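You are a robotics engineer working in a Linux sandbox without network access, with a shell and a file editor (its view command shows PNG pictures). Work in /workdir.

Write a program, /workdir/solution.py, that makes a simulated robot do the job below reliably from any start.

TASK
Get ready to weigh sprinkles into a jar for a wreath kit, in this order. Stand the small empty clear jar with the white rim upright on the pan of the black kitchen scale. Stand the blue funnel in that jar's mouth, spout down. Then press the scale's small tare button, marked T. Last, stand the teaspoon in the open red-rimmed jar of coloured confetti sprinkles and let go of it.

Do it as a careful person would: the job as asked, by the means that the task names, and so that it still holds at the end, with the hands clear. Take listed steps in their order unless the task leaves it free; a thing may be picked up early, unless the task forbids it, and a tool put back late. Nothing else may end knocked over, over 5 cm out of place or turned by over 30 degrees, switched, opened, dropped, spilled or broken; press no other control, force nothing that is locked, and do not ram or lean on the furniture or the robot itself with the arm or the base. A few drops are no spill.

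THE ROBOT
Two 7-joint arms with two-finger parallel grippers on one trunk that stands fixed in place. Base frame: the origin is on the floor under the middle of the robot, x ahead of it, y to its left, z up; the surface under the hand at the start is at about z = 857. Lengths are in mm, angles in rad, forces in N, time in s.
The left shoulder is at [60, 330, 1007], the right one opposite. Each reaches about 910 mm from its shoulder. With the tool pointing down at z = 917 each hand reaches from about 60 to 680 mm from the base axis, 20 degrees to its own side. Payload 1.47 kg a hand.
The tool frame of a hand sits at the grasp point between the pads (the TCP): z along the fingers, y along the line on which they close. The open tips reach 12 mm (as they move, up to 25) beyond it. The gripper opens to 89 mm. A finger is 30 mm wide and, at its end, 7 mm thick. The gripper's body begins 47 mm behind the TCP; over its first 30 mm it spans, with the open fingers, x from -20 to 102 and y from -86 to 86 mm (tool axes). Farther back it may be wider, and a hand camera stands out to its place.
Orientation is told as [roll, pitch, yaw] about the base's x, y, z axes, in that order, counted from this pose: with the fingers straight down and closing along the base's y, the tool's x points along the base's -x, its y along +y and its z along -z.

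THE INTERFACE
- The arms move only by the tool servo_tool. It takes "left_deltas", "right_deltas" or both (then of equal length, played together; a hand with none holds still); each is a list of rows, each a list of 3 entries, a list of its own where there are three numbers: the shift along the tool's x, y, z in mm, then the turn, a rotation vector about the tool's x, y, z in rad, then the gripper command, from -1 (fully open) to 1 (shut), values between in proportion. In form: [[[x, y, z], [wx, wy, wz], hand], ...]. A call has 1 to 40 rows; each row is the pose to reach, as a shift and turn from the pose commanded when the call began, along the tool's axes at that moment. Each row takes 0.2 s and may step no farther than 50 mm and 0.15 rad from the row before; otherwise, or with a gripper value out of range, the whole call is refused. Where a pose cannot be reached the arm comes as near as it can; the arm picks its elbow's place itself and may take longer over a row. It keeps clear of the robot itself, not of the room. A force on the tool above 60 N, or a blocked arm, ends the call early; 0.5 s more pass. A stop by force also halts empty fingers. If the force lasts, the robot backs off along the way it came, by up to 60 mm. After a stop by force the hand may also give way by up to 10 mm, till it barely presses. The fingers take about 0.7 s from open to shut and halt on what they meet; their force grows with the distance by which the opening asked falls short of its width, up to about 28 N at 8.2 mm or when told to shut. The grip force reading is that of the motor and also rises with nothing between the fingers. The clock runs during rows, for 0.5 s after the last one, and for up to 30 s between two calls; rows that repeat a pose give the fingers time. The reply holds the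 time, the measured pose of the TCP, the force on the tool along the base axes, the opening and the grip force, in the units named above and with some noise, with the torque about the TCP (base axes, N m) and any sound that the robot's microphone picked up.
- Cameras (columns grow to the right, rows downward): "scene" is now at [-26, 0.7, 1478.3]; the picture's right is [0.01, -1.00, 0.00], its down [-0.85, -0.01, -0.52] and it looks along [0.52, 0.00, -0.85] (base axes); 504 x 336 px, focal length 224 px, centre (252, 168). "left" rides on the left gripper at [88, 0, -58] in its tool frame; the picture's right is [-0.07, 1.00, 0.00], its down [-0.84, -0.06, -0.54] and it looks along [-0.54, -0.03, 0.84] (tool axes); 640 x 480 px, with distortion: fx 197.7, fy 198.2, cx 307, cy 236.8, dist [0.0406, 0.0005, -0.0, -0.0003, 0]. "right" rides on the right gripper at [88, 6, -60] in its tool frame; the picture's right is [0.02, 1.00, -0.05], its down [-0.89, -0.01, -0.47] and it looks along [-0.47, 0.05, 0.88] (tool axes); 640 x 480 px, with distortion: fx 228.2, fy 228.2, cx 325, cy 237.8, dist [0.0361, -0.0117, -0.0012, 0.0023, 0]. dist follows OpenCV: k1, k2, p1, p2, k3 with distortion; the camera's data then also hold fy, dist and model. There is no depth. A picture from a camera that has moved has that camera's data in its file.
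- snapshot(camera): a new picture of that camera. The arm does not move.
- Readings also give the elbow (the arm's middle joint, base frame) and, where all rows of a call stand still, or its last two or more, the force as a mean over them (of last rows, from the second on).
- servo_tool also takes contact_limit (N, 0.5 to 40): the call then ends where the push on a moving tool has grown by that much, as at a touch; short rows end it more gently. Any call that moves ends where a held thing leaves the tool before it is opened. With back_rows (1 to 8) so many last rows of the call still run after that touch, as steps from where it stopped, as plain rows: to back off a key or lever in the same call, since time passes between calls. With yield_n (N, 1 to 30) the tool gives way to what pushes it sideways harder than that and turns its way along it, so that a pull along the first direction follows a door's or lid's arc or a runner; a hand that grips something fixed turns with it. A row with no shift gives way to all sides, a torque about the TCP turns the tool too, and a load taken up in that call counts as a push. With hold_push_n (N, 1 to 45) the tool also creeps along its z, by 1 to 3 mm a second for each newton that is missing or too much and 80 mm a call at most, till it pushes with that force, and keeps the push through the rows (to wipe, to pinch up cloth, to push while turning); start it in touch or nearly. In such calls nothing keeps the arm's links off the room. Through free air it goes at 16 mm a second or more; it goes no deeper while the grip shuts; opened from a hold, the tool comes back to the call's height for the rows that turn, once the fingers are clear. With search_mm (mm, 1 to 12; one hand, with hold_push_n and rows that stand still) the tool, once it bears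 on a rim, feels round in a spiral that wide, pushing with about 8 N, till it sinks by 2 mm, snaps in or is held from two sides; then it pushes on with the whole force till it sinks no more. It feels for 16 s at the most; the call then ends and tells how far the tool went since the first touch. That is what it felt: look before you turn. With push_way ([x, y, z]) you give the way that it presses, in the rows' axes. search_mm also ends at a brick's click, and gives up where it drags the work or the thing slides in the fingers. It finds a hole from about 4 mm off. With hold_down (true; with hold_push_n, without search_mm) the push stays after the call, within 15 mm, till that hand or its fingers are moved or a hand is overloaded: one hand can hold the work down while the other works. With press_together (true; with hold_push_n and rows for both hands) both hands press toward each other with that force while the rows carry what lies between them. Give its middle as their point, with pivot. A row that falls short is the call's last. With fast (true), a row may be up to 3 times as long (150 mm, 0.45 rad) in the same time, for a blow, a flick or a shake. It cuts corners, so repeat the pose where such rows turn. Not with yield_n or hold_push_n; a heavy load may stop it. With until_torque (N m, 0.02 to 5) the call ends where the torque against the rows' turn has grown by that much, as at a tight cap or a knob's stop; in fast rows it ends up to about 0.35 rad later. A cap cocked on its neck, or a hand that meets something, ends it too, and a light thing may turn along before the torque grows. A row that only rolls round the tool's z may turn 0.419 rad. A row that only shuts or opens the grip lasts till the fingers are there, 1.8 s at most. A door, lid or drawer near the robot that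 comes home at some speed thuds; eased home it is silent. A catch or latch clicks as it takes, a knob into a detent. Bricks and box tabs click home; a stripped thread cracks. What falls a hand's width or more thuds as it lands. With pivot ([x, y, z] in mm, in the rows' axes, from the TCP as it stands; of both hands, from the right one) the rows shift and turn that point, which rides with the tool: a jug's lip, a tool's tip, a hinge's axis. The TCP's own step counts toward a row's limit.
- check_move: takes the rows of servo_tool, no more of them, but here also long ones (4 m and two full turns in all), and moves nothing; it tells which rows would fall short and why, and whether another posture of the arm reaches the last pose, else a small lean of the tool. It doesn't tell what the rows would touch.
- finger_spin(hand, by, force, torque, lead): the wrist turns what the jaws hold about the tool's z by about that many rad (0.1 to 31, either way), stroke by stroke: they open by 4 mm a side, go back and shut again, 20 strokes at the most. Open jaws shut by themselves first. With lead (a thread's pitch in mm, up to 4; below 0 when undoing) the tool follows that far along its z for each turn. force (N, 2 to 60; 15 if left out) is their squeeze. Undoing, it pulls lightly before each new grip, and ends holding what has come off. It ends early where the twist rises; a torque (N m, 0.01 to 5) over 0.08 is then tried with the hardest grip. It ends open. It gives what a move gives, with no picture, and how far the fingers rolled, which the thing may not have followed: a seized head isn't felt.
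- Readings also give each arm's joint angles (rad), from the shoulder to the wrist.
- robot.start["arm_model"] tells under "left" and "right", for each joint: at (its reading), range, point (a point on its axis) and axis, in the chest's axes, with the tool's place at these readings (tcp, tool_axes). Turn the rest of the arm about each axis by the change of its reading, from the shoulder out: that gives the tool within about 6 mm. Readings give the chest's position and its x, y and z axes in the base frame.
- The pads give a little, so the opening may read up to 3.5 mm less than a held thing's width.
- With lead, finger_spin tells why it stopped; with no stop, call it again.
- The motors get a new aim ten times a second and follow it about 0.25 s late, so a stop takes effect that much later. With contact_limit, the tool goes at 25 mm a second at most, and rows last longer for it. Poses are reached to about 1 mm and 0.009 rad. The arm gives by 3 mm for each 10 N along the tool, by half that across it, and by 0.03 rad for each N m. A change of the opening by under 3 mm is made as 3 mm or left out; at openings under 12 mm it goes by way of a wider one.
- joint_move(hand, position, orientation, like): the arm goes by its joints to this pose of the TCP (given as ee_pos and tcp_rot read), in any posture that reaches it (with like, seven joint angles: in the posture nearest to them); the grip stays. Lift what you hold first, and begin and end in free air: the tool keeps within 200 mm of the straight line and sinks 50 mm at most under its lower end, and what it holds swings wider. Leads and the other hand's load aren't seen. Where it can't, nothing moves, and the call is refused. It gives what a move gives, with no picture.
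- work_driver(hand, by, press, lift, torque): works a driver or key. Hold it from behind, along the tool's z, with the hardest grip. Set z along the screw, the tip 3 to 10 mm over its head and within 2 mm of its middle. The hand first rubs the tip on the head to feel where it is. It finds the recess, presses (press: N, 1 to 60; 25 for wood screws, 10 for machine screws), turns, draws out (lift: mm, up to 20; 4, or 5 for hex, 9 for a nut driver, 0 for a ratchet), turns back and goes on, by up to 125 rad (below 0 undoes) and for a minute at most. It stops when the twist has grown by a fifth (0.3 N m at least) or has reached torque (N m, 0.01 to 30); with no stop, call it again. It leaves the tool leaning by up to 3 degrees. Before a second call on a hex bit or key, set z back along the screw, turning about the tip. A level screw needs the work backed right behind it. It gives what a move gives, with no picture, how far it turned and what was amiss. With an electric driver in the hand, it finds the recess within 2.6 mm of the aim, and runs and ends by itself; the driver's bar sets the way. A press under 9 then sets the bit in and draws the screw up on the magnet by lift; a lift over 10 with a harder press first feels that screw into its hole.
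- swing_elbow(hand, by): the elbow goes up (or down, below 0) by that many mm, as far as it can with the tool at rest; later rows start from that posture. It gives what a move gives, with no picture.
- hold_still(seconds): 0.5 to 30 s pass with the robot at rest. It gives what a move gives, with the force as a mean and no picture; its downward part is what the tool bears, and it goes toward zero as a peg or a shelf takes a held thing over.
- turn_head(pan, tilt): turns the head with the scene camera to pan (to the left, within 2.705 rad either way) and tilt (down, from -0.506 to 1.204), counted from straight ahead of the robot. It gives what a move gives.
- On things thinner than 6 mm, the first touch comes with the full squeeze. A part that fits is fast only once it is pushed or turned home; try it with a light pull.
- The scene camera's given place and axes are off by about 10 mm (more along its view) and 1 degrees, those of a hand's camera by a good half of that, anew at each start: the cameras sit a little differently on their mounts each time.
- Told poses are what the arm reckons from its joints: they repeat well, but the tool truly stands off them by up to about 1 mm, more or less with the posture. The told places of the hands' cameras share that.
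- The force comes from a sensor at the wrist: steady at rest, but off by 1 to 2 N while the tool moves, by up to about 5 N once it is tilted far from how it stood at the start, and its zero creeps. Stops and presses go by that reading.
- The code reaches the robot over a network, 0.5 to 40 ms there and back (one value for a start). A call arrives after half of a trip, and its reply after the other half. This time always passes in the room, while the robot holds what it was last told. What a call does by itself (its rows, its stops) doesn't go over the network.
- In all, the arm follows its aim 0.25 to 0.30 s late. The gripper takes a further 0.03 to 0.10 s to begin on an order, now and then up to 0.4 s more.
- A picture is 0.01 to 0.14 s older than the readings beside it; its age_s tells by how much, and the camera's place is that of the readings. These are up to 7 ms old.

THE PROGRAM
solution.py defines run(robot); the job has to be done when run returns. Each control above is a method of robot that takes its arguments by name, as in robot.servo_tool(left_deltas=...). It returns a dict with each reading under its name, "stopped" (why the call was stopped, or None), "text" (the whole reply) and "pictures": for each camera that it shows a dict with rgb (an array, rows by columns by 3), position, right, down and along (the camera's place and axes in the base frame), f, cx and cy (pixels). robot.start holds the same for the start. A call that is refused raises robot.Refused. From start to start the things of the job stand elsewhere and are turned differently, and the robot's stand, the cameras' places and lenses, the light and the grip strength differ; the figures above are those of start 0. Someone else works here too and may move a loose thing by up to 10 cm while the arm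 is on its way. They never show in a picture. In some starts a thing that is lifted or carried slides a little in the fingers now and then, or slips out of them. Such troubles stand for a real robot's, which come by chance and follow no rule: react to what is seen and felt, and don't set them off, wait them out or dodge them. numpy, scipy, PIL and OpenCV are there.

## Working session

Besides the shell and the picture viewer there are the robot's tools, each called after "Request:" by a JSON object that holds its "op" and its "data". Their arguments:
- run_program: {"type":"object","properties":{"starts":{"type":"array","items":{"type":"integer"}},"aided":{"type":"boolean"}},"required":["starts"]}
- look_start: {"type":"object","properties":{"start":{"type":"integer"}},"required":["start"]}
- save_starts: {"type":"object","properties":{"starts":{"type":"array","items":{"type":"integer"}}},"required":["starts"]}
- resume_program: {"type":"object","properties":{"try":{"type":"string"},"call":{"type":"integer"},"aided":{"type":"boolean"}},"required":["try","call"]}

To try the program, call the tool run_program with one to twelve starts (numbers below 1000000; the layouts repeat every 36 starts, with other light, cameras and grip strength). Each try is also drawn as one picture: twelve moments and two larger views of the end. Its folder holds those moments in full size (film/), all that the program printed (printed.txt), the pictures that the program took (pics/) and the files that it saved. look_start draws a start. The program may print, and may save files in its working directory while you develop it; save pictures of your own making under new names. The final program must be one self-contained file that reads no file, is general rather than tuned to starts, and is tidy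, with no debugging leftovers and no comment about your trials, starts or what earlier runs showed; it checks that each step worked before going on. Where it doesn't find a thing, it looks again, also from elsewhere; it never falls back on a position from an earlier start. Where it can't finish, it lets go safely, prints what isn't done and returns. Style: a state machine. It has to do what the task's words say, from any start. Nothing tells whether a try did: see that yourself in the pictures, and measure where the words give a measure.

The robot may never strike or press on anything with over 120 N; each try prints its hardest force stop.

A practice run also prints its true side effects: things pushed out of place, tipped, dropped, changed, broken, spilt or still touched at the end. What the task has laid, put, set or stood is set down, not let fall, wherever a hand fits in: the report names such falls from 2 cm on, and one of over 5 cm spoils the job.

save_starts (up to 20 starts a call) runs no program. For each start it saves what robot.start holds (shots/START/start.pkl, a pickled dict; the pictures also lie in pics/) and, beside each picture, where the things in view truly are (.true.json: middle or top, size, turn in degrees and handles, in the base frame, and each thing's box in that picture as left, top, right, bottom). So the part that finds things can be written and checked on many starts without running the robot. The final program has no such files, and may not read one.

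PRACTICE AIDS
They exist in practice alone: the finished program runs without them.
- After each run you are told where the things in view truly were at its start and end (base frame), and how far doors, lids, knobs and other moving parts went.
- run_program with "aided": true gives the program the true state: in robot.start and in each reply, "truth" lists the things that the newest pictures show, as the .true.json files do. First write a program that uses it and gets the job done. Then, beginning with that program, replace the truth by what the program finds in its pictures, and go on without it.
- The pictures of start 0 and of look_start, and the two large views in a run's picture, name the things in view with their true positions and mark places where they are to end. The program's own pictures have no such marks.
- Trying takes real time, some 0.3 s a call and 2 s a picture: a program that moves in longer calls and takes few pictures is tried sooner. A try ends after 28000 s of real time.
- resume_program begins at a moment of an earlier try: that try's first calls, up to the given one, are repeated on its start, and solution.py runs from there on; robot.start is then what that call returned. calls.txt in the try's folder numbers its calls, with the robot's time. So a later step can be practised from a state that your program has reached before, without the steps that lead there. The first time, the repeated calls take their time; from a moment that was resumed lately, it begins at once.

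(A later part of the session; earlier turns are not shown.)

Request:
{"op": "run_program", "data": {"starts": [49,50,51,52,53,54,55,81], "aided": true}}

```text
start 49: the program ran to its end; ended at 300 s after 191 calls; force stops 0; side effects: none; picture: runs/024_start49/film.png
truly, at the start (base frame, mm): empty kit jar middle [583.0, 230.0, 893.0], turned 48.0 degrees; kitchen scale pan top [607.0, -68.0, 881.0], turned 0.0 degrees; funnel middle [346.0, -299.0, 924.0], turned -158.0 degrees; kitchen scale tare button middle [662.0, -172.0, 882.0], slid to -0.0 (shut 0.0, open 2.0); teaspoon middle [337.0, -44.0, 868.0], turned 164.0 degrees; confetti sprinkles jar middle [337.0, 470.0, 891.0], turned -10.0 degrees; kitchen scale middle [607.0, -86.0, 872.0], turned 0.0 degrees
truly, at the end (base frame, mm): empty kit jar middle [600.0, -59.0, 911.0], turned 22.0 degrees; kitchen scale pan top [607.0, -68.0, 881.0], turned 0.0 degrees; funnel middle [538.0, -273.0, 893.0], turned -81.0 degrees; teaspoon middle [337.0, -44.0, 868.0], turned 164.0 degrees; confetti sprinkles jar middle [337.0, 470.0, 891.0], turned -10.0 degrees; left mouse button middle [611.0, 623.0, 887.0], slid to -0.0 (shut 0.0, open 1.0); right mouse button middle [606.0, 651.0, 887.0], slid to -0.0 (shut 0.0, open 1.0); computer mouse middle [637.0, 642.0, 882.0], turned -79.0 degrees
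truly, parts that move: kitchen scale tare button slides from 0 (shut) to 2 (open) mm: -0 at the start, -0 to -0 on the way, -0 at the end; left mouse button slides from 0 (shut) to 1 (open) mm: -0 at the start, -0 to -0 on the way, -0 at the end; scroll wheel turns from 0 (shut) to 360 (open) degrees: 0 at the start, 0 to 0 on the way, 0 at the end; right mouse button slides from 0 (shut) to 1 (open) mm: -0 at the start, -0 to -0 on the way, -0 at the end; wire clip jaw turns from 0 (shut) to 30 (open) degrees: -0 at the start, -0 to -0 on the way, -0 at the end; wire clip jaw turns from 0 (shut) to 30 (open) degrees: -0 at the start, -0 to -0 on the way, -0 at the end; wire clip jaw turns from 0 (shut) to 30 (open) degrees: -0 at the start, -0 to -0 on the way, -0 at the end
PLACE_FUNNEL: the funnel slipped from the left hand
PLACE_FUNNEL: the funnel slipped from the right hand
TAKE_FUNNEL: no clear way to do the step is in reach
TAKE_FUNNEL: no clear way to do the step is in reach
TAKE_FUNNEL: no clear way to do the step is in reach
TAKE_FUNNEL: no clear way to do the step is in reach
TAKE_FUNNEL: no clear way to do the step is in reach
TAKE_FUNNEL: no clear way to do the step is in reach
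Not done: stand the funnel in the jar.
Not done: press the tare button.
Not done: stand the teaspoon in the sprinkles.

start 50: the program ran to its end; ended at 296 s after 172 calls; force stops 0; side effects: none; picture: runs/024_start50/film.png
truly, at the start (base frame, mm): empty kit jar middle [573.0, 213.0, 889.0], turned -76.0 degrees; kitchen scale pan top [612.0, -103.0, 877.0], turned -101.0 degrees; funnel middle [379.0, -106.0, 919.0], turned 160.0 degrees; kitchen scale tare button middle [500.0, -138.0, 878.0], slid to -0.0 (shut 0.0, open 2.0); teaspoon middle [388.0, 68.0, 864.0], turned 107.0 degrees; confetti sprinkles jar middle [464.0, 247.0, 887.0], turned 127.0 degrees; kitchen scale middle [594.0, -99.0, 868.0], turned -101.0 degrees
truly, at the end (base frame, mm): empty kit jar middle [627.0, -97.0, 907.0], turned -100.0 degrees; kitchen scale pan top [614.0, -102.0, 877.0], turned -101.0 degrees; funnel middle [626.0, -87.0, 943.0], turned 84.0 degrees; kitchen scale tare button middle [502.0, -137.0, 878.0], slid to -0.0 (shut 0.0, open 2.0); teaspoon middle [476.0, 225.0, 925.0], turned 119.0 degrees; confetti sprinkles jar middle [464.0, 247.0, 887.0], turned 127.0 degrees; left mouse button middle [664.0, 602.0, 883.0], slid to -0.0 (shut 0.0, open 1.0); right mouse button middle [661.0, 631.0, 883.0], slid to -0.0 (shut 0.0, open 1.0); mesh square middle [688.0, -522.0, 884.0], its own corners [[553.0, -493.0, 920.0], [563.0, -573.0, 935.0], [823.0, -547.0, 937.0], [813.0, -461.0, 921.0]], 54% lying open; red hat mesh square middle [647.0, -347.0, 884.0], its own corners [[514.0, -309.0, 920.0], [519.0, -389.0, 935.0], [780.0, -382.0, 937.0], [776.0, -295.0, 921.0]], 54% lying open
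truly, parts that move: kitchen scale tare button slides from 0 (shut) to 2 (open) mm: -0 at the start, -0 to 1 on the way, -0 at the end; left mouse button slides from 0 (shut) to 1 (open) mm: -0 at the start, -0 to -0 on the way, -0 at the end; scroll wheel turns from 0 (shut) to 360 (open) degrees: 0 at the start, 0 to 0 on the way, 0 at the end; right mouse button slides from 0 (shut) to 1 (open) mm: -0 at the start, -0 to -0 on the way, -0 at the end; wire clip jaw turns from 0 (shut) to 30 (open) degrees: -0 at the start, -0 to -0 on the way, -0 at the end

start 51: the program ran to its end; ended at 317 s after 185 calls; force stops 0; side effects: none; picture: runs/024_start51/film.png
truly, at the start (base frame, mm): empty kit jar middle [717.0, 54.0, 884.0], turned 145.0 degrees; kitchen scale pan top [597.0, -134.0, 872.0], turned 90.0 degrees; funnel middle [357.0, -268.0, 914.0], turned -3.0 degrees; kitchen scale tare button middle [701.0, -79.0, 873.0], slid to -0.0 (shut 0.0, open 2.0); teaspoon middle [342.0, 56.0, 859.0], turned 178.0 degrees; confetti sprinkles jar middle [423.0, 347.0, 882.0], turned -98.0 degrees; kitchen scale middle [615.0, -134.0, 863.0], turned 90.0 degrees
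truly, at the end (base frame, mm): empty kit jar middle [588.0, -142.0, 902.0], turned 119.0 degrees; kitchen scale pan top [597.0, -134.0, 872.0], turned 90.0 degrees; funnel middle [583.0, -151.0, 938.0], turned -118.0 degrees; teaspoon middle [437.0, 369.0, 920.0], turned -121.0 degrees; confetti sprinkles jar middle [423.0, 347.0, 882.0], turned -98.0 degrees; red hat mesh square middle [663.0, -383.0, 879.0], its own corners [[530.0, -343.0, 915.0], [533.0, -424.0, 930.0], [795.0, -419.0, 932.0], [792.0, -332.0, 916.0]], 54% lying open; scroll wheel middle [683.0, 579.0, 875.0], turned to 0.0 degrees (shut 0.0, open 360.0); left mouse button middle [689.0, 565.0, 878.0], slid to -0.0 (shut 0.0, open 1.0); right mouse button middle [686.0, 594.0, 878.0], slid to -0.0 (shut 0.0, open 1.0)
truly, parts that move: kitchen scale tare button slides from 0 (shut) to 2 (open) mm: -0 at the start, -0 to 2 on the way, -0 at the end; scroll wheel turns from 0 (shut) to 360 (open) degrees: 0 at the start, 0 to 0 on the way, 0 at the end; left mouse button slides from 0 (shut) to 1 (open) mm: -0 at the start, -0 to -0 on the way, -0 at the end; right mouse button slides from 0 (shut) to 1 (open) mm: -0 at the start, -0 to -0 on the way, -0 at the end; wire clip jaw turns from 0 (shut) to 30 (open) degrees: -0 at the start, -0 to -0 on the way, -0 at the end; wire clip jaw turns from 0 (shut) to 30 (open) degrees: -0 at the start, -0 to -0 on the way, -0 at the end; wire clip jaw turns from 0 (shut) to 30 (open) degrees: -0 at the start, -0 to -0 on the way, -0 at the end; wire clip jaw turns from 0 (shut) to 30 (open) degrees: -0 at the start, -0 to -0 on the way, -0 at the end
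TAKE_JAR: the fingers shut to 0 mm, which is not the jar

start 52: the program ran to its end; ended at 321 s after 194 calls; force stops 0; side effects: none; picture: runs/024_start52/film.png
truly, at the start (base frame, mm): empty kit jar middle [576.0, 3.0, 896.0], turned 144.0 degrees; kitchen scale pan top [571.0, -167.0, 884.0], turned 165.0 degrees; funnel middle [359.0, -323.0, 927.0], turned 171.0 degrees; kitchen scale tare button middle [545.0, -53.0, 886.0], slid to -0.0 (shut 0.0, open 2.0); teaspoon middle [305.0, 16.0, 872.0], turned -82.0 degrees; confetti sprinkles jar middle [231.0, 117.0, 894.0], turned 176.0 degrees; kitchen scale middle [576.0, -150.0, 875.0], turned 165.0 degrees
truly, at the end (base frame, mm): empty kit jar middle [577.0, -180.0, 914.0], turned 127.0 degrees; kitchen scale pan top [571.0, -167.0, 884.0], turned 165.0 degrees; funnel middle [583.0, -172.0, 951.0], turned 45.0 degrees; teaspoon middle [226.0, 141.0, 932.0], turned -81.0 degrees; confetti sprinkles jar middle [231.0, 117.0, 894.0], turned 176.0 degrees; scroll wheel middle [589.0, 564.0, 888.0], turned to 0.0 degrees (shut 0.0, open 360.0); left mouse button middle [597.0, 551.0, 891.0], slid to -0.0 (shut 0.0, open 1.0); right mouse button middle [592.0, 579.0, 891.0], slid to -0.0 (shut 0.0, open 1.0); computer mouse middle [622.0, 570.0, 885.0], turned -80.0 degrees; wire clip jaw middle [648.0, 480.0, 876.0], turned to -0.0 degrees (shut 0.0, open 30.0); wire clip middle [646.0, 502.0, 872.0], turned 77.0 degrees; wire clip middle [656.0, 482.0, 878.0], turned -98.0 degrees; wire clip jaw middle [655.0, 504.0, 872.0], turned to -0.0 degrees (shut 0.0, open 30.0); red hat mesh square middle [649.0, -397.0, 892.0], its own corners [[513.0, -368.0, 928.0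], [523.0, -448.0, 943.0], [784.0, -421.0, 945.0], [773.0, -335.0, 928.0]], 54% lying open; blue tub lid middle [530.0, 817.0, 923.0], turned -78.0 degrees; wire clip middle [667.0, 523.0, 872.0], turned 80.0 degrees
truly, parts that move: kitchen scale tare button slides from 0 (shut) to 2 (open) mm: -0 at the start, -0 to -0 on the way, -0 at the end; scroll wheel turns from 0 (shut) to 360 (open) degrees: 0 at the start, 0 to 0 on the way, 0 at the end; left mouse button slides from 0 (shut) to 1 (open) mm: -0 at the start, -0 to -0 on the way, -0 at the end; right mouse button slides from 0 (shut) to 1 (open) mm: -0 at the start, -0 to -0 on the way, -0 at the end; wire clip jaw turns from 0 (shut) to 30 (open) degrees: -0 at the start, -0 to -0 on the way, -0 at the end; wire clip jaw turns from 0 (shut) to 30 (open) degrees: -0 at the start, -0 to -0 on the way, -0 at the end; wire clip jaw turns from 0 (shut) to 30 (open) degrees: -0 at the start, -0 to -0 on the way, -0 at the end
HAND_OVER: the funnel slipped from the right hand

start 53: the program ran to its end; ended at 287 s after 172 calls; force stops 0; side effects: none; picture: runs/024_start53/film.png
truly, at the start (base frame, mm): empty kit jar middle [701.0, 9.0, 896.0], turned -84.0 degrees; kitchen scale pan top [569.0, -162.0, 884.0], turned 163.0 degrees; funnel middle [258.0, -194.0, 926.0], turned 7.0 degrees; kitchen scale tare button middle [547.0, -46.0, 885.0], slid to -0.0 (shut 0.0, open 2.0); teaspoon middle [260.0, 116.0, 871.0], turned 66.0 degrees; confetti sprinkles jar middle [427.0, 348.0, 894.0], turned -90.0 degrees; kitchen scale middle [574.0, -145.0, 875.0], turned 163.0 degrees
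truly, at the end (base frame, mm): empty kit jar middle [573.0, -175.0, 914.0], turned -103.0 degrees; kitchen scale pan top [569.0, -162.0, 884.0], turned 163.0 degrees; funnel middle [568.0, -182.0, 950.0], turned -132.0 degrees; teaspoon middle [414.0, 324.0, 933.0], turned 61.0 degrees; confetti sprinkles jar middle [427.0, 348.0, 894.0], turned -90.0 degrees; red hat mesh square middle [592.0, -399.0, 891.0], its own corners [[463.0, -349.0, 927.0], [460.0, -430.0, 942.0], [722.0, -445.0, 944.0], [725.0, -358.0, 928.0]], 54% lying open; mesh square middle [617.0, -577.0, 891.0], its own corners [[485.0, -536.0, 927.0], [488.0, -617.0, 942.0], [750.0, -614.0, 944.0], [747.0, -527.0, 928.0]], 54% lying open; left mouse button middle [693.0, 544.0, 890.0], slid to -0.0 (shut 0.0, open 1.0); right mouse button middle [693.0, 573.0, 890.0], slid to -0.0 (shut 0.0, open 1.0)
truly, parts that move: kitchen scale tare button slides from 0 (shut) to 2 (open) mm: -0 at the start, -0 to 0.9 on the way, -0 at the end; scroll wheel turns from 0 (shut) to 360 (open) degrees: 0 at the start, 0 to 0 on the way, 0 at the end; left mouse button slides from 0 (shut) to 1 (open) mm: -0 at the start, -0 to -0 on the way, -0 at the end; right mouse button slides from 0 (shut) to 1 (open) mm: -0 at the start, -0 to -0 on the way, -0 at the end; wire clip jaw turns from 0 (shut) to 30 (open) degrees: -0 at the start, -0 to -0 on the way, -0 at the end; wire clip jaw turns from 0 (shut) to 30 (open) degrees: -0 at the start, -0 to -0 on the way, -0 at the end; wire clip jaw turns from 0 (shut) to 30 (open) degrees: -0 at the start, -0 to -0 on the way, -0 at the end

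start 54: the program ran to its end; ended at 406 s after 242 calls; force stops 0; side effects: none; picture: runs/024_start54/film.png
truly, at the start (base frame, mm): empty kit jar middle [689.0, 119.0, 885.0], turned 4.0 degrees; kitchen scale pan top [622.0, -109.0, 873.0], turned 4.0 degrees; funnel middle [403.0, -407.0, 916.0], turned -49.0 degrees; kitchen scale tare button middle [683.0, -209.0, 874.0], slid to -0.0 (shut 0.0, open 2.0); teaspoon middle [325.0, 131.0, 860.0], turned -32.0 degrees; confetti sprinkles jar middle [324.0, 367.0, 883.0], turned 80.0 degrees; kitchen scale middle [623.0, -127.0, 864.0], turned 4.0 degrees
truly, at the end (base frame, mm): empty kit jar middle [615.0, -102.0, 903.0], turned -16.0 degrees; kitchen scale pan top [622.0, -109.0, 873.0], turned 4.0 degrees; funnel middle [620.0, -111.0, 940.0], turned -70.0 degrees; teaspoon middle [303.0, 384.0, 922.0], turned -38.0 degrees; confetti sprinkles jar middle [324.0, 367.0, 883.0], turned 80.0 degrees; left mouse button middle [679.0, 566.0, 879.0], slid to -0.0 (shut 0.0, open 1.0); right mouse button middle [676.0, 595.0, 879.0], slid to -0.0 (shut 0.0, open 1.0); red hat mesh square middle [671.0, -382.0, 880.0], its own corners [[538.0, -345.0, 916.0], [543.0, -426.0, 932.0], [805.0, -416.0, 934.0], [799.0, -329.0, 917.0]], 54% lying open
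truly, parts that move: kitchen scale tare button slides from 0 (shut) to 2 (open) mm: -0 at the start, -0 to 0.2 on the way, -0 at the end; scroll wheel turns from 0 (shut) to 360 (open) degrees: 0 at the start, 0 to 0 on the way, 0 at the end; left mouse button slides from 0 (shut) to 1 (open) mm: -0 at the start, -0 to -0 on the way, -0 at the end; right mouse button slides from 0 (shut) to 1 (open) mm: -0 at the start, -0 to -0 on the way, -0 at the end; wire clip jaw turns from 0 (shut) to 30 (open) degrees: -0 at the start, -0 to -0 on the way, -0 at the end
TAKE_SPOON: the fingers shut to 0 mm, which is not the spoon

start 55: the program ran to its end; ended at 290 s after 165 calls; force stops 0; side effects: none; picture: runs/024_start55/film.png
truly, at the start (base frame, mm): empty kit jar middle [601.0, 306.0, 882.0], turned -27.0 degrees; kitchen scale pan top [666.0, -142.0, 870.0], turned -110.0 degrees; funnel middle [369.0, -223.0, 913.0], turned 106.0 degrees; kitchen scale tare button middle [550.0, -158.0, 871.0], slid to -0.0 (shut 0.0, open 2.0); teaspoon middle [320.0, 52.0, 857.0], turned -4.0 degrees; confetti sprinkles jar middle [383.0, 189.0, 880.0], turned -104.0 degrees; blue tub lid middle [581.0, 832.0, 909.0], turned -77.0 degrees; right mouse button middle [645.0, 595.0, 876.0], slid to -0.0 (shut 0.0, open 1.0); scroll wheel middle [642.0, 580.0, 873.0], turned to 0.0 degrees (shut 0.0, open 360.0); left mouse button middle [650.0, 567.0, 876.0], slid to -0.0 (shut 0.0, open 1.0); snowflake sprinkles tub middle [581.0, 832.0, 880.0], turned -77.0 degrees; computer mouse middle [676.0, 586.0, 871.0], turned -79.0 degrees; kitchen scale middle [649.0, -136.0, 861.0], turned -110.0 degrees
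truly, at the end (base frame, mm): empty kit jar middle [680.0, -138.0, 900.0], turned -61.0 degrees; kitchen scale pan top [667.0, -142.0, 870.0], turned -110.0 degrees; funnel middle [676.0, -130.0, 937.0], turned 118.0 degrees; kitchen scale tare button middle [550.0, -158.0, 871.0], slid to -0.0 (shut 0.0, open 2.0); teaspoon middle [355.0, 188.0, 919.0], turned 2.0 degrees; confetti sprinkles jar middle [382.0, 189.0, 880.0], turned -104.0 degrees; left mouse button middle [650.0, 567.0, 876.0], slid to -0.0 (shut 0.0, open 1.0); right mouse button middle [645.0, 595.0, 876.0], slid to -0.0 (shut 0.0, open 1.0); computer mouse middle [676.0, 586.0, 871.0], turned -79.0 degrees
truly, parts that move: kitchen scale tare button slides from 0 (shut) to 2 (open) mm: -0 at the start, -0 to 2 on the way, -0 at the end; right mouse button slides from 0 (shut) to 1 (open) mm: -0 at the start, -0 to -0 on the way, -0 at the end; scroll wheel turns from 0 (shut) to 360 (open) degrees: 0 at the start, 0 to 0 on the way, 0 at the end; left mouse button slides from 0 (shut) to 1 (open) mm: -0 at the start, -0 to -0 on the way, -0 at the end; wire clip jaw turns from 0 (shut) to 30 (open) degrees: -0 at the start, -0 to -0 on the way, -0 at the end; pliers handle turns from 0 (shut) to 17 (open) degrees: -0 at the start, -0 to -0 on the way, -0 at the end; wire clip jaw turns from 0 (shut) to 30 (open) degrees: -0 at the start, -0 to -0 on the way, -0 at the end; wire clip jaw turns from 0 (shut) to 30 (open) degrees: -0 at the start, -0 to -0 on the way, -0 at the end

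start 81: the program ran to its end; ended at 336 s after 197 calls; force stops 0; side effects: none; picture: runs/024_start81/film.png
truly, at the start (base frame, mm): empty kit jar middle [491.0, 85.0, 898.0], turned 37.0 degrees; kitchen scale pan top [530.0, -196.0, 886.0], turned -19.0 degrees; funnel middle [224.0, -272.0, 929.0], turned -68.0 degrees; kitchen scale tare button middle [549.0, -312.0, 887.0], slid to -0.0 (shut 0.0, open 2.0); teaspoon middle [324.0, -20.0, 873.0], turned -95.0 degrees; confetti sprinkles jar middle [348.0, 212.0, 896.0], turned -119.0 degrees; kitchen scale middle [524.0, -213.0, 877.0], turned -19.0 degrees; red hat mesh square middle [554.0, -477.0, 893.0], its own corners [[423.0, -430.0, 929.0], [423.0, -511.0, 945.0], [684.0, -520.0, 947.0], [685.0, -433.0, 930.0]], 54% lying open
truly, at the end (base frame, mm): empty kit jar middle [526.0, -187.0, 916.0], turned 19.0 degrees; kitchen scale pan top [530.0, -196.0, 886.0], turned -19.0 degrees; funnel middle [531.0, -196.0, 953.0], turned -61.0 degrees; kitchen scale tare button middle [549.0, -312.0, 887.0], slid to -0.0 (shut 0.0, open 2.0); teaspoon middle [344.0, 238.0, 935.0], turned -72.0 degrees; confetti sprinkles jar middle [348.0, 212.0, 896.0], turned -119.0 degrees; red hat mesh square middle [554.0, -477.0, 893.0], its own corners [[423.0, -430.0, 929.0], [423.0, -511.0, 945.0], [684.0, -520.0, 947.0], [685.0, -433.0, 930.0]], 54% lying open; mesh square middle [584.0, -654.0, 893.0], its own corners [[450.0, -617.0, 929.0], [455.0, -697.0, 945.0], [717.0, -688.0, 947.0], [712.0, -601.0, 930.0]], 54% lying open; scroll wheel middle [624.0, 482.0, 890.0], turned to 0.0 degrees (shut 0.0, open 360.0); right mouse button middle [628.0, 497.0, 892.0], slid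 to -0.0 (shut 0.0, open 1.0); left mouse button middle [630.0, 468.0, 892.0], slid to -0.0 (shut 0.0, open 1.0); blue tub lid middle [599.0, 741.0, 925.0], turned -86.0 degrees; computer mouse middle [658.0, 484.0, 887.0], turned -88.0 degrees; snowflake sprinkles tub middle [599.0, 741.0, 896.0], turned -86.0 degrees; wire clip middle [672.0, 414.0, 874.0], turned 69.0 degrees; wire clip jaw middle [671.0, 391.0, 878.0], turned to -0.0 degrees (shut 0.0, open 30.0)
truly, parts that move: kitchen scale tare button slides from 0 (shut) to 2 (open) mm: -0 at the start, -0 to 0.7 on the way, -0 at the end; scroll wheel turns from 0 (shut) to 360 (open) degrees: 0 at the start, 0 to 0 on the way, 0 at the end; right mouse button slides from 0 (shut) to 1 (open) mm: -0 at the start, -0 to -0 on the way, -0 at the end; left mouse button slides from 0 (shut) to 1 (open) mm: -0 at the start, -0 to -0 on the way, -0 at the end; wire clip jaw turns from 0 (shut) to 30 (open) degrees: -0 at the start, -0 to -0 on the way, -0 at the end; wire clip jaw turns from 0 (shut) to 30 (open) degrees: -0 at the start, -0 to -0 on the way, -0 at the end; wire clip jaw turns from 0 (shut) to 30 (open) degrees: -0 at the start, -0 to -0 on the way, -0 at the end
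TAKE_SPOON: the fingers shut to 0 mm, which is not the spoon
```

```bash
cd /workdir; wc -l dev/p*.py; cat dev/sum.sh; sh dev/sum.sh 024; cat runs/024_start49/log.txt | cut -c1-220 | tail -120
```

```text
    2 dev/p0_head.py
  193 dev/p1_base.py
  169 dev/p2_arm.py
  104 dev/p3_view.py
  107 dev/p4_calib.py
  195 dev/p5_find.py
  123 dev/p6_funnel.py
  282 dev/p7_bench.py
  510 dev/p8_job.py
    7 dev/pick.py
 1692 total
for r in runs/$1_*; do echo $(basename $r) $(grep -E "gap|handle|zero|heard|^TARE" $r/log.txt | sed -E 's/.*heard:(.*)/\1/; s/TARE.*/T/; s/zero True/0/; s/zero False/x/; s/zero None/?/' | tr -s ' ' | tr -d '\n') $(tail -1 $r/log.txt | grep -o "tilt[0-9]*" | head -3| tr '\n' ' '); done
024_start49 thud x x x x x x x tilt0 tilt113 tilt0
024_start50 T click 0 0 gap 0.31 handle 0.92 tilt0 tilt180 tilt60
024_start51 0T click 0 0 gap 0.75 handle 0.83 tilt0 tilt180 tilt60
024_start52 xT click ? 0 gap 0.09 handle 0.57 0 gap 1.04 handle 0.78 tilt0 tilt180 tilt62
024_start53 xT click ? 0 gap 0.09 handle 0.09 0 gap 0.61 handle 1.00 tilt0 tilt180 tilt58
024_start54 T click ? 0 gap 0.03 handle 0.08 0 gap 0.05 handle 0.09 0 gap 0.25 handle 1.00 tilt0 tilt180 tilt59
024_start55 T click 0 0 gap 0.60 handle 0.78 tilt0 tilt180 tilt56
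024_start81 T click ? 0 gap 0.14 handle 0.13 0 gap 0.11 handle 0.13 0 gap 0.76 handle 0.91 tilt0 tilt180 tilt62
     update moved 0.5 score 1.73 jar@[582.7 230.8 893.1] err[-0.3  0.8  0.1] tilt0
PLACE_JAR t96.3 call59
   plan l az-36 lean32 cam-37 pen0.0 q[ 0.2  0.1 -0.   2.4 -0.   0.1  0. ]
   look#13 l [600.  -58.4 941.7] w51.6 f27.5 Fz0.9 jar@[599.9 -59.  938. ] err[-0.1 -0.   0. ] tilt0 inhand[-1.6  0.5  3.3]
     update moved 0.0 score 1.73 scale@[606.8 -86.6 872.1] err[-0.2 -0.6  0.1] tilt0
   stop call64 t106.7 [599.9, -58.6, 915.0] stopped in row 17 (left hand): the force on the tool changed by as much as 
   look#14 l [557.  -27.1 999.4] w80.4 f0.1 Fz1.0 
     update moved 0.0 score 1.73 scale@[606.8 -86.6 872.1] err[-0.2 -0.6  0.1] tilt0
     jar_on_pan True sure 2.00 jar@[600.1 -58.4 911.1] err[0.1 0.6 0.1] tilt0
TAKE_FUNNEL t113.4 call68
   plan r az-80 lean42 cam-80 pen0.0 q[ 0.5 -0.4  0.2  2.3 -0.5  1.6  2.2]
   look#15 r [ 344.6 -242.2 1027. ] w88.8 f0.0 Fz0.4 
     update moved 85.4 score 1.27 funnel@[ 340.  -384.5  923.8] err[-0.  -0.5 -0.2] tilt0
   plan r az-100 lean42 cam-100 pen0.0 q[ 0.3 -0.3  0.1  2.3 -0.5  1.6  2.3]
   look#16 r [ 357.8 -327.9 1026.6] w88.8 f0.1 Fz0.2 
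     update moved 0.4 score 1.32 funnel@[ 340.3 -384.3  924. ] err[ 0.3 -0.3  0. ] tilt0
HAND_OVER t136.7 call81
   look#17 r [ 412.  -386.4  962.8] w17.6 f28.2 Fz-0.6 funnel@[ 388.8 -348.1  963.1] err[-1.2 -0.1 -0.9] tilt98 inhand[-25.3   7.8  35.5]
   look#18 l [ 360.7 -249.7 1075.6] w44.8 f0.2 Fz1.3 
     fit 0.64 tilt97.6 tip[ 416.4 -403.3  964. ] funnel@[ 388.4 -346.6  966.6] err[-1.6  1.4  2.6] tilt98
PLACE_FUNNEL t167.6 call99
   look#19 l [ 380.1 -298.9 1033.4] w9.2 f28.5 Fz1.4 funnel@[ 388.6 -346.8  967. ] err[-1.4  1.2  2. ] tilt99 inhand[ -7.  -23.   81.3]
     fit 0.94 tilt98.9 tip[ 416.8 -405.3  959.2] funnel@[ 388.4 -348.9  963.2] err[-1.6 -0.9 -1.8] tilt99
   plan l az-36 lean29 cam-126 pen0.1 q[1.  0.3 0.2 1.8 0.5 0.1 1. ]
   stop call103 t176.2 [345.4, -298.6, 1086.4] stopped in row 31 (left hand): the held thing left the tool; the commanded  heard: thud
  SETBACK the funnel slipped from the left hand
RECOVER t176.2 call103
REVIEW t184.3 call107
   plan r az19 lean25 cam19 pen0.5 q[ 0.1 -0.1  0.3  1.7  0.   1.1 -0. ]
   look#20 r [ 585.8 -146.1 1169.7] w88.8 f0.1 Fz0.1 
     update moved 0.0 score 1.32 scale@[606.8 -86.6 872.1] err[-0.2 -0.6  0.1] tilt0
     zero False
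     jar_on_pan True sure 2.00 jar@[599.2 -58.8 911.1] err[-0.8  0.2  0.1] tilt0
     fit 0.00 tilt180.0 tip[599.2 -58.8 884.1] funnel@[589.2 -58.8 946.6] err[244.2 265.2  61.6] tilt113
TAKE_FUNNEL t187.7 call111
   plan r az-0 lean25 cam-0 pen0.3 q[-0.  -1.  -0.   2.7  0.   1.  -0. ]
   look#21 r [ 361.  -330.8 1060.4] w88.8 f0.0 Fz0.1 
   plan r az54 lean42 cam-65 pen1.0 q[-1.1 -0.8  0.1  2.7  0.7  1.6  0.1]
   look#22 r [ 308.6 -403.6 1011.4] w45.2 f0.0 Fz0.0 
     update moved 7.0 score 1.30 funnel@[ 343.5 -321.2  883.1] err[-1.5  2.8 -1.9] tilt113
PLACE_FUNNEL t207.3 call124
   look#23 r [ 336.6 -364.8  958. ] w8.4 f28.0 Fz1.1 funnel@[ 343.5 -321.2  883.1] err[-3.5  1.8 -2.9] tilt112 inhand[-2.3 24.5 80.2]
     fit 0.96 tilt111.1 tip[ 400.1 -293.1  869.4] funnel@[ 345.9 -321.8  885.2] err[-1.1  1.2 -0.8] tilt112
   plan r az-3 lean31 cam87 pen1.1 q[-0.9 -0.8  0.2  2.8  0.9  1.4  0.2]
   stop call129 t219.7 [376.9, -233.7, 1081.5] stopped in row 8 (right hand): the held thing left the tool; the commanded 
  SETBACK the funnel slipped from the right hand
RECOVER t219.7 call129
REVIEW t225.7 call133
   plan r az19 lean25 cam19 pen0.5 q[ 0.1 -0.1  0.3  1.7  0.   1.1 -0. ]
   look#24 r [ 585.5 -145.6 1169.5] w88.8 f0.0 Fz0.1 
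     update moved 0.0 score 1.30 scale@[606.8 -86.6 872.1] err[-0.2 -0.6  0.1] tilt0
     zero False
     jar_on_pan True sure 2.00 jar@[599.  -58.7 911.1] err[-1.   0.3  0.1] tilt0
     fit 0.00 tilt180.0 tip[599.  -58.7 884.1] funnel@[589.  -58.7 946.6] err[ 51.  214.3  53.6] tilt113
TAKE_FUNNEL t228.1 call136
   plan r az14 lean25 cam14 pen0.2 q[ 0.2 -0.8  0.   2.6  0.   0.9 -0. ]
   look#25 r [ 402.4 -243.6 1060.6] w88.8 f0.0 Fz0.3 
  SETBACK no clear way to do the step is in reach
RECOVER t232.3 call140
REVIEW t237.3 call142
   plan r az19 lean25 cam19 pen0.5 q[ 0.1 -0.1  0.3  1.7  0.   1.1 -0. ]
   look#26 r [ 587.  -144.4 1170.8] w88.8 f0.2 Fz0.2 
     update moved 0.0 score 1.32 scale@[606.8 -86.6 872.1] err[-0.2 -0.6  0.1] tilt0
     zero False
     jar_on_pan True sure 2.00 jar@[599.  -59.1 911.1] err[-1.  -0.1  0.1] tilt0
     fit 0.00 tilt180.0 tip[599.  -59.1 884.1] funnel@[589.  -59.1 946.6] err[ 51.  213.9  53.6] tilt113
TAKE_FUNNEL t242.2 call146
   plan r az8 lean25 cam8 pen0.1 q[ 0.1 -0.2  0.   2.2 -0.   0.8 -0. ]
   look#27 r [ 559.5 -258.4 1059.9] w88.8 f0.0 Fz0.2 
  SETBACK no clear way to do the step is in reach
RECOVER t246.0 call150
REVIEW t250.3 call152
   plan r az19 lean25 cam19 pen0.5 q[ 0.1 -0.1  0.3  1.7  0.   1.1 -0. ]
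   look#28 r [ 586.6 -145.8 1168.9] w88.8 f0.0 Fz0.2 
     update moved 0.0 score 1.19 scale@[606.8 -86.6 872.1] err[-0.2 -0.6  0.1] tilt0
     zero False
     jar_on_pan True sure 2.00 jar@[599.  -58.7 911.1] err[-1.   0.3  0.1] tilt0
     fit 0.00 tilt180.0 tip[599.  -58.7 884.1] funnel@[589.  -58.7 946.6] err[ 51.  214.3  53.6] tilt113
TAKE_FUNNEL t253.7 call156
   plan r az8 lean10 cam8 pen0.5 q[ 0.1  0.1  0.1  1.7 -0.   1.2  0. ]
   look#29 r [ 612.7 -251.  1060.8] w88.8 f0.1 Fz0.2 
  SETBACK no clear way to do the step is in reach
RECOVER t257.1 call159
REVIEW t262.0 call161
   plan r az59 lean25 cam59 pen0.9 q[ 0.1  0.1  0.1  1.5  0.3  1.3 -0.9]
   look#30 r [ 594.7 -160.7 1169.9] w88.8 f0.0 Fz-0.1 
     update moved 0.0 score 1.31 scale@[606.8 -86.6 872.1] err[-0.2 -0.6  0.1] tilt0
     zero False
     jar_on_pan True sure 2.00 jar@[599.3 -58.8 911.1] err[-0.7  0.2  0.1] tilt0
     fit 0.00 tilt180.0 tip[599.3 -58.8 884.1] funnel@[589.3 -58.8 946.6] err[ 51.3 214.2  53.6] tilt113
TAKE_FUNNEL t266.2 call165
   plan r az48 lean25 cam48 pen0.5 q[-0.  -0.1  0.   2.   0.4  1.  -1. ]
   look#31 r [ 571.  -276.2 1060.1] w88.8 f0.0 Fz0.4 
  SETBACK no clear way to do the step is in reach
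RECOVER t270.0 call169
REVIEW t274.2 call171
   plan r az59 lean25 cam59 pen0.9 q[ 0.1  0.1  0.1  1.5  0.3  1.3 -0.9]
   look#32 r [ 595.1 -159.5 1171.6] w88.8 f0.2 Fz0.2 
     update moved 0.0 score 1.20 scale@[606.8 -86.6 872.1] err[-0.2 -0.6  0.1] tilt0
     zero False
     jar_on_pan True sure 2.00 jar@[599.2 -58.9 911.1] err[-0.8  0.1  0.1] tilt0
     fit 0.00 tilt180.0 tip[599.2 -58.9 884.1] funnel@[589.2 -58.9 946.6] err[ 51.2 214.1  53.6] tilt113
TAKE_FUNNEL t277.6 call175
   plan r az8 lean25 cam8 pen0.1 q[ 0.1 -0.2  0.   2.2 -0.   0.8 -0. ]
   look#33 r [ 561.4 -258.4 1060. ] w88.8 f0.0 Fz0.3 
  SETBACK no clear way to do the step is in reach
RECOVER t281.7 call179
REVIEW t286.4 call181
   plan r az-21 lean25 cam-21 pen0.9 q[ 0.5  0.1 -0.   1.5 -0.3  1.3  0.9]
   look#34 r [ 585.8 -129.6 1169.9] w88.8 f0.1 Fz0.1 
     update moved 0.0 score 1.20 scale@[606.8 -86.6 872.1] err[-0.2 -0.6  0.1] tilt0
     zero False
     jar_on_pan True sure 2.00 jar@[599.  -58.5 911.1] err[-1.   0.5  0.1] tilt0
     fit 0.00 tilt180.0 tip[599.  -58.5 884.1] funnel@[589.  -58.5 946.6] err[ 51.  214.5  53.6] tilt113
TAKE_FUNNEL t292.3 call185
   plan r az8 lean10 cam8 pen0.5 q[ 0.1  0.1 -0.   1.7 -0.   1.2 -0. ]
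   look#35 r [ 613.8 -251.1 1061.5] w88.8 f0.0 Fz0.4 
  SETBACK no clear way to do the step is in reach
GIVE_UP t296.4 call189
END jar[600.0, -59.0, 911.0] tilt0 funnel[538.0, -273.0, 893.0] tilt113 spoon[337.0, -44.0, 868.0] tilt0 sprinkles[337.0, 470.0, 891.0] tilt0 scale[607.0, -86.0, 872.0] tilt0
```

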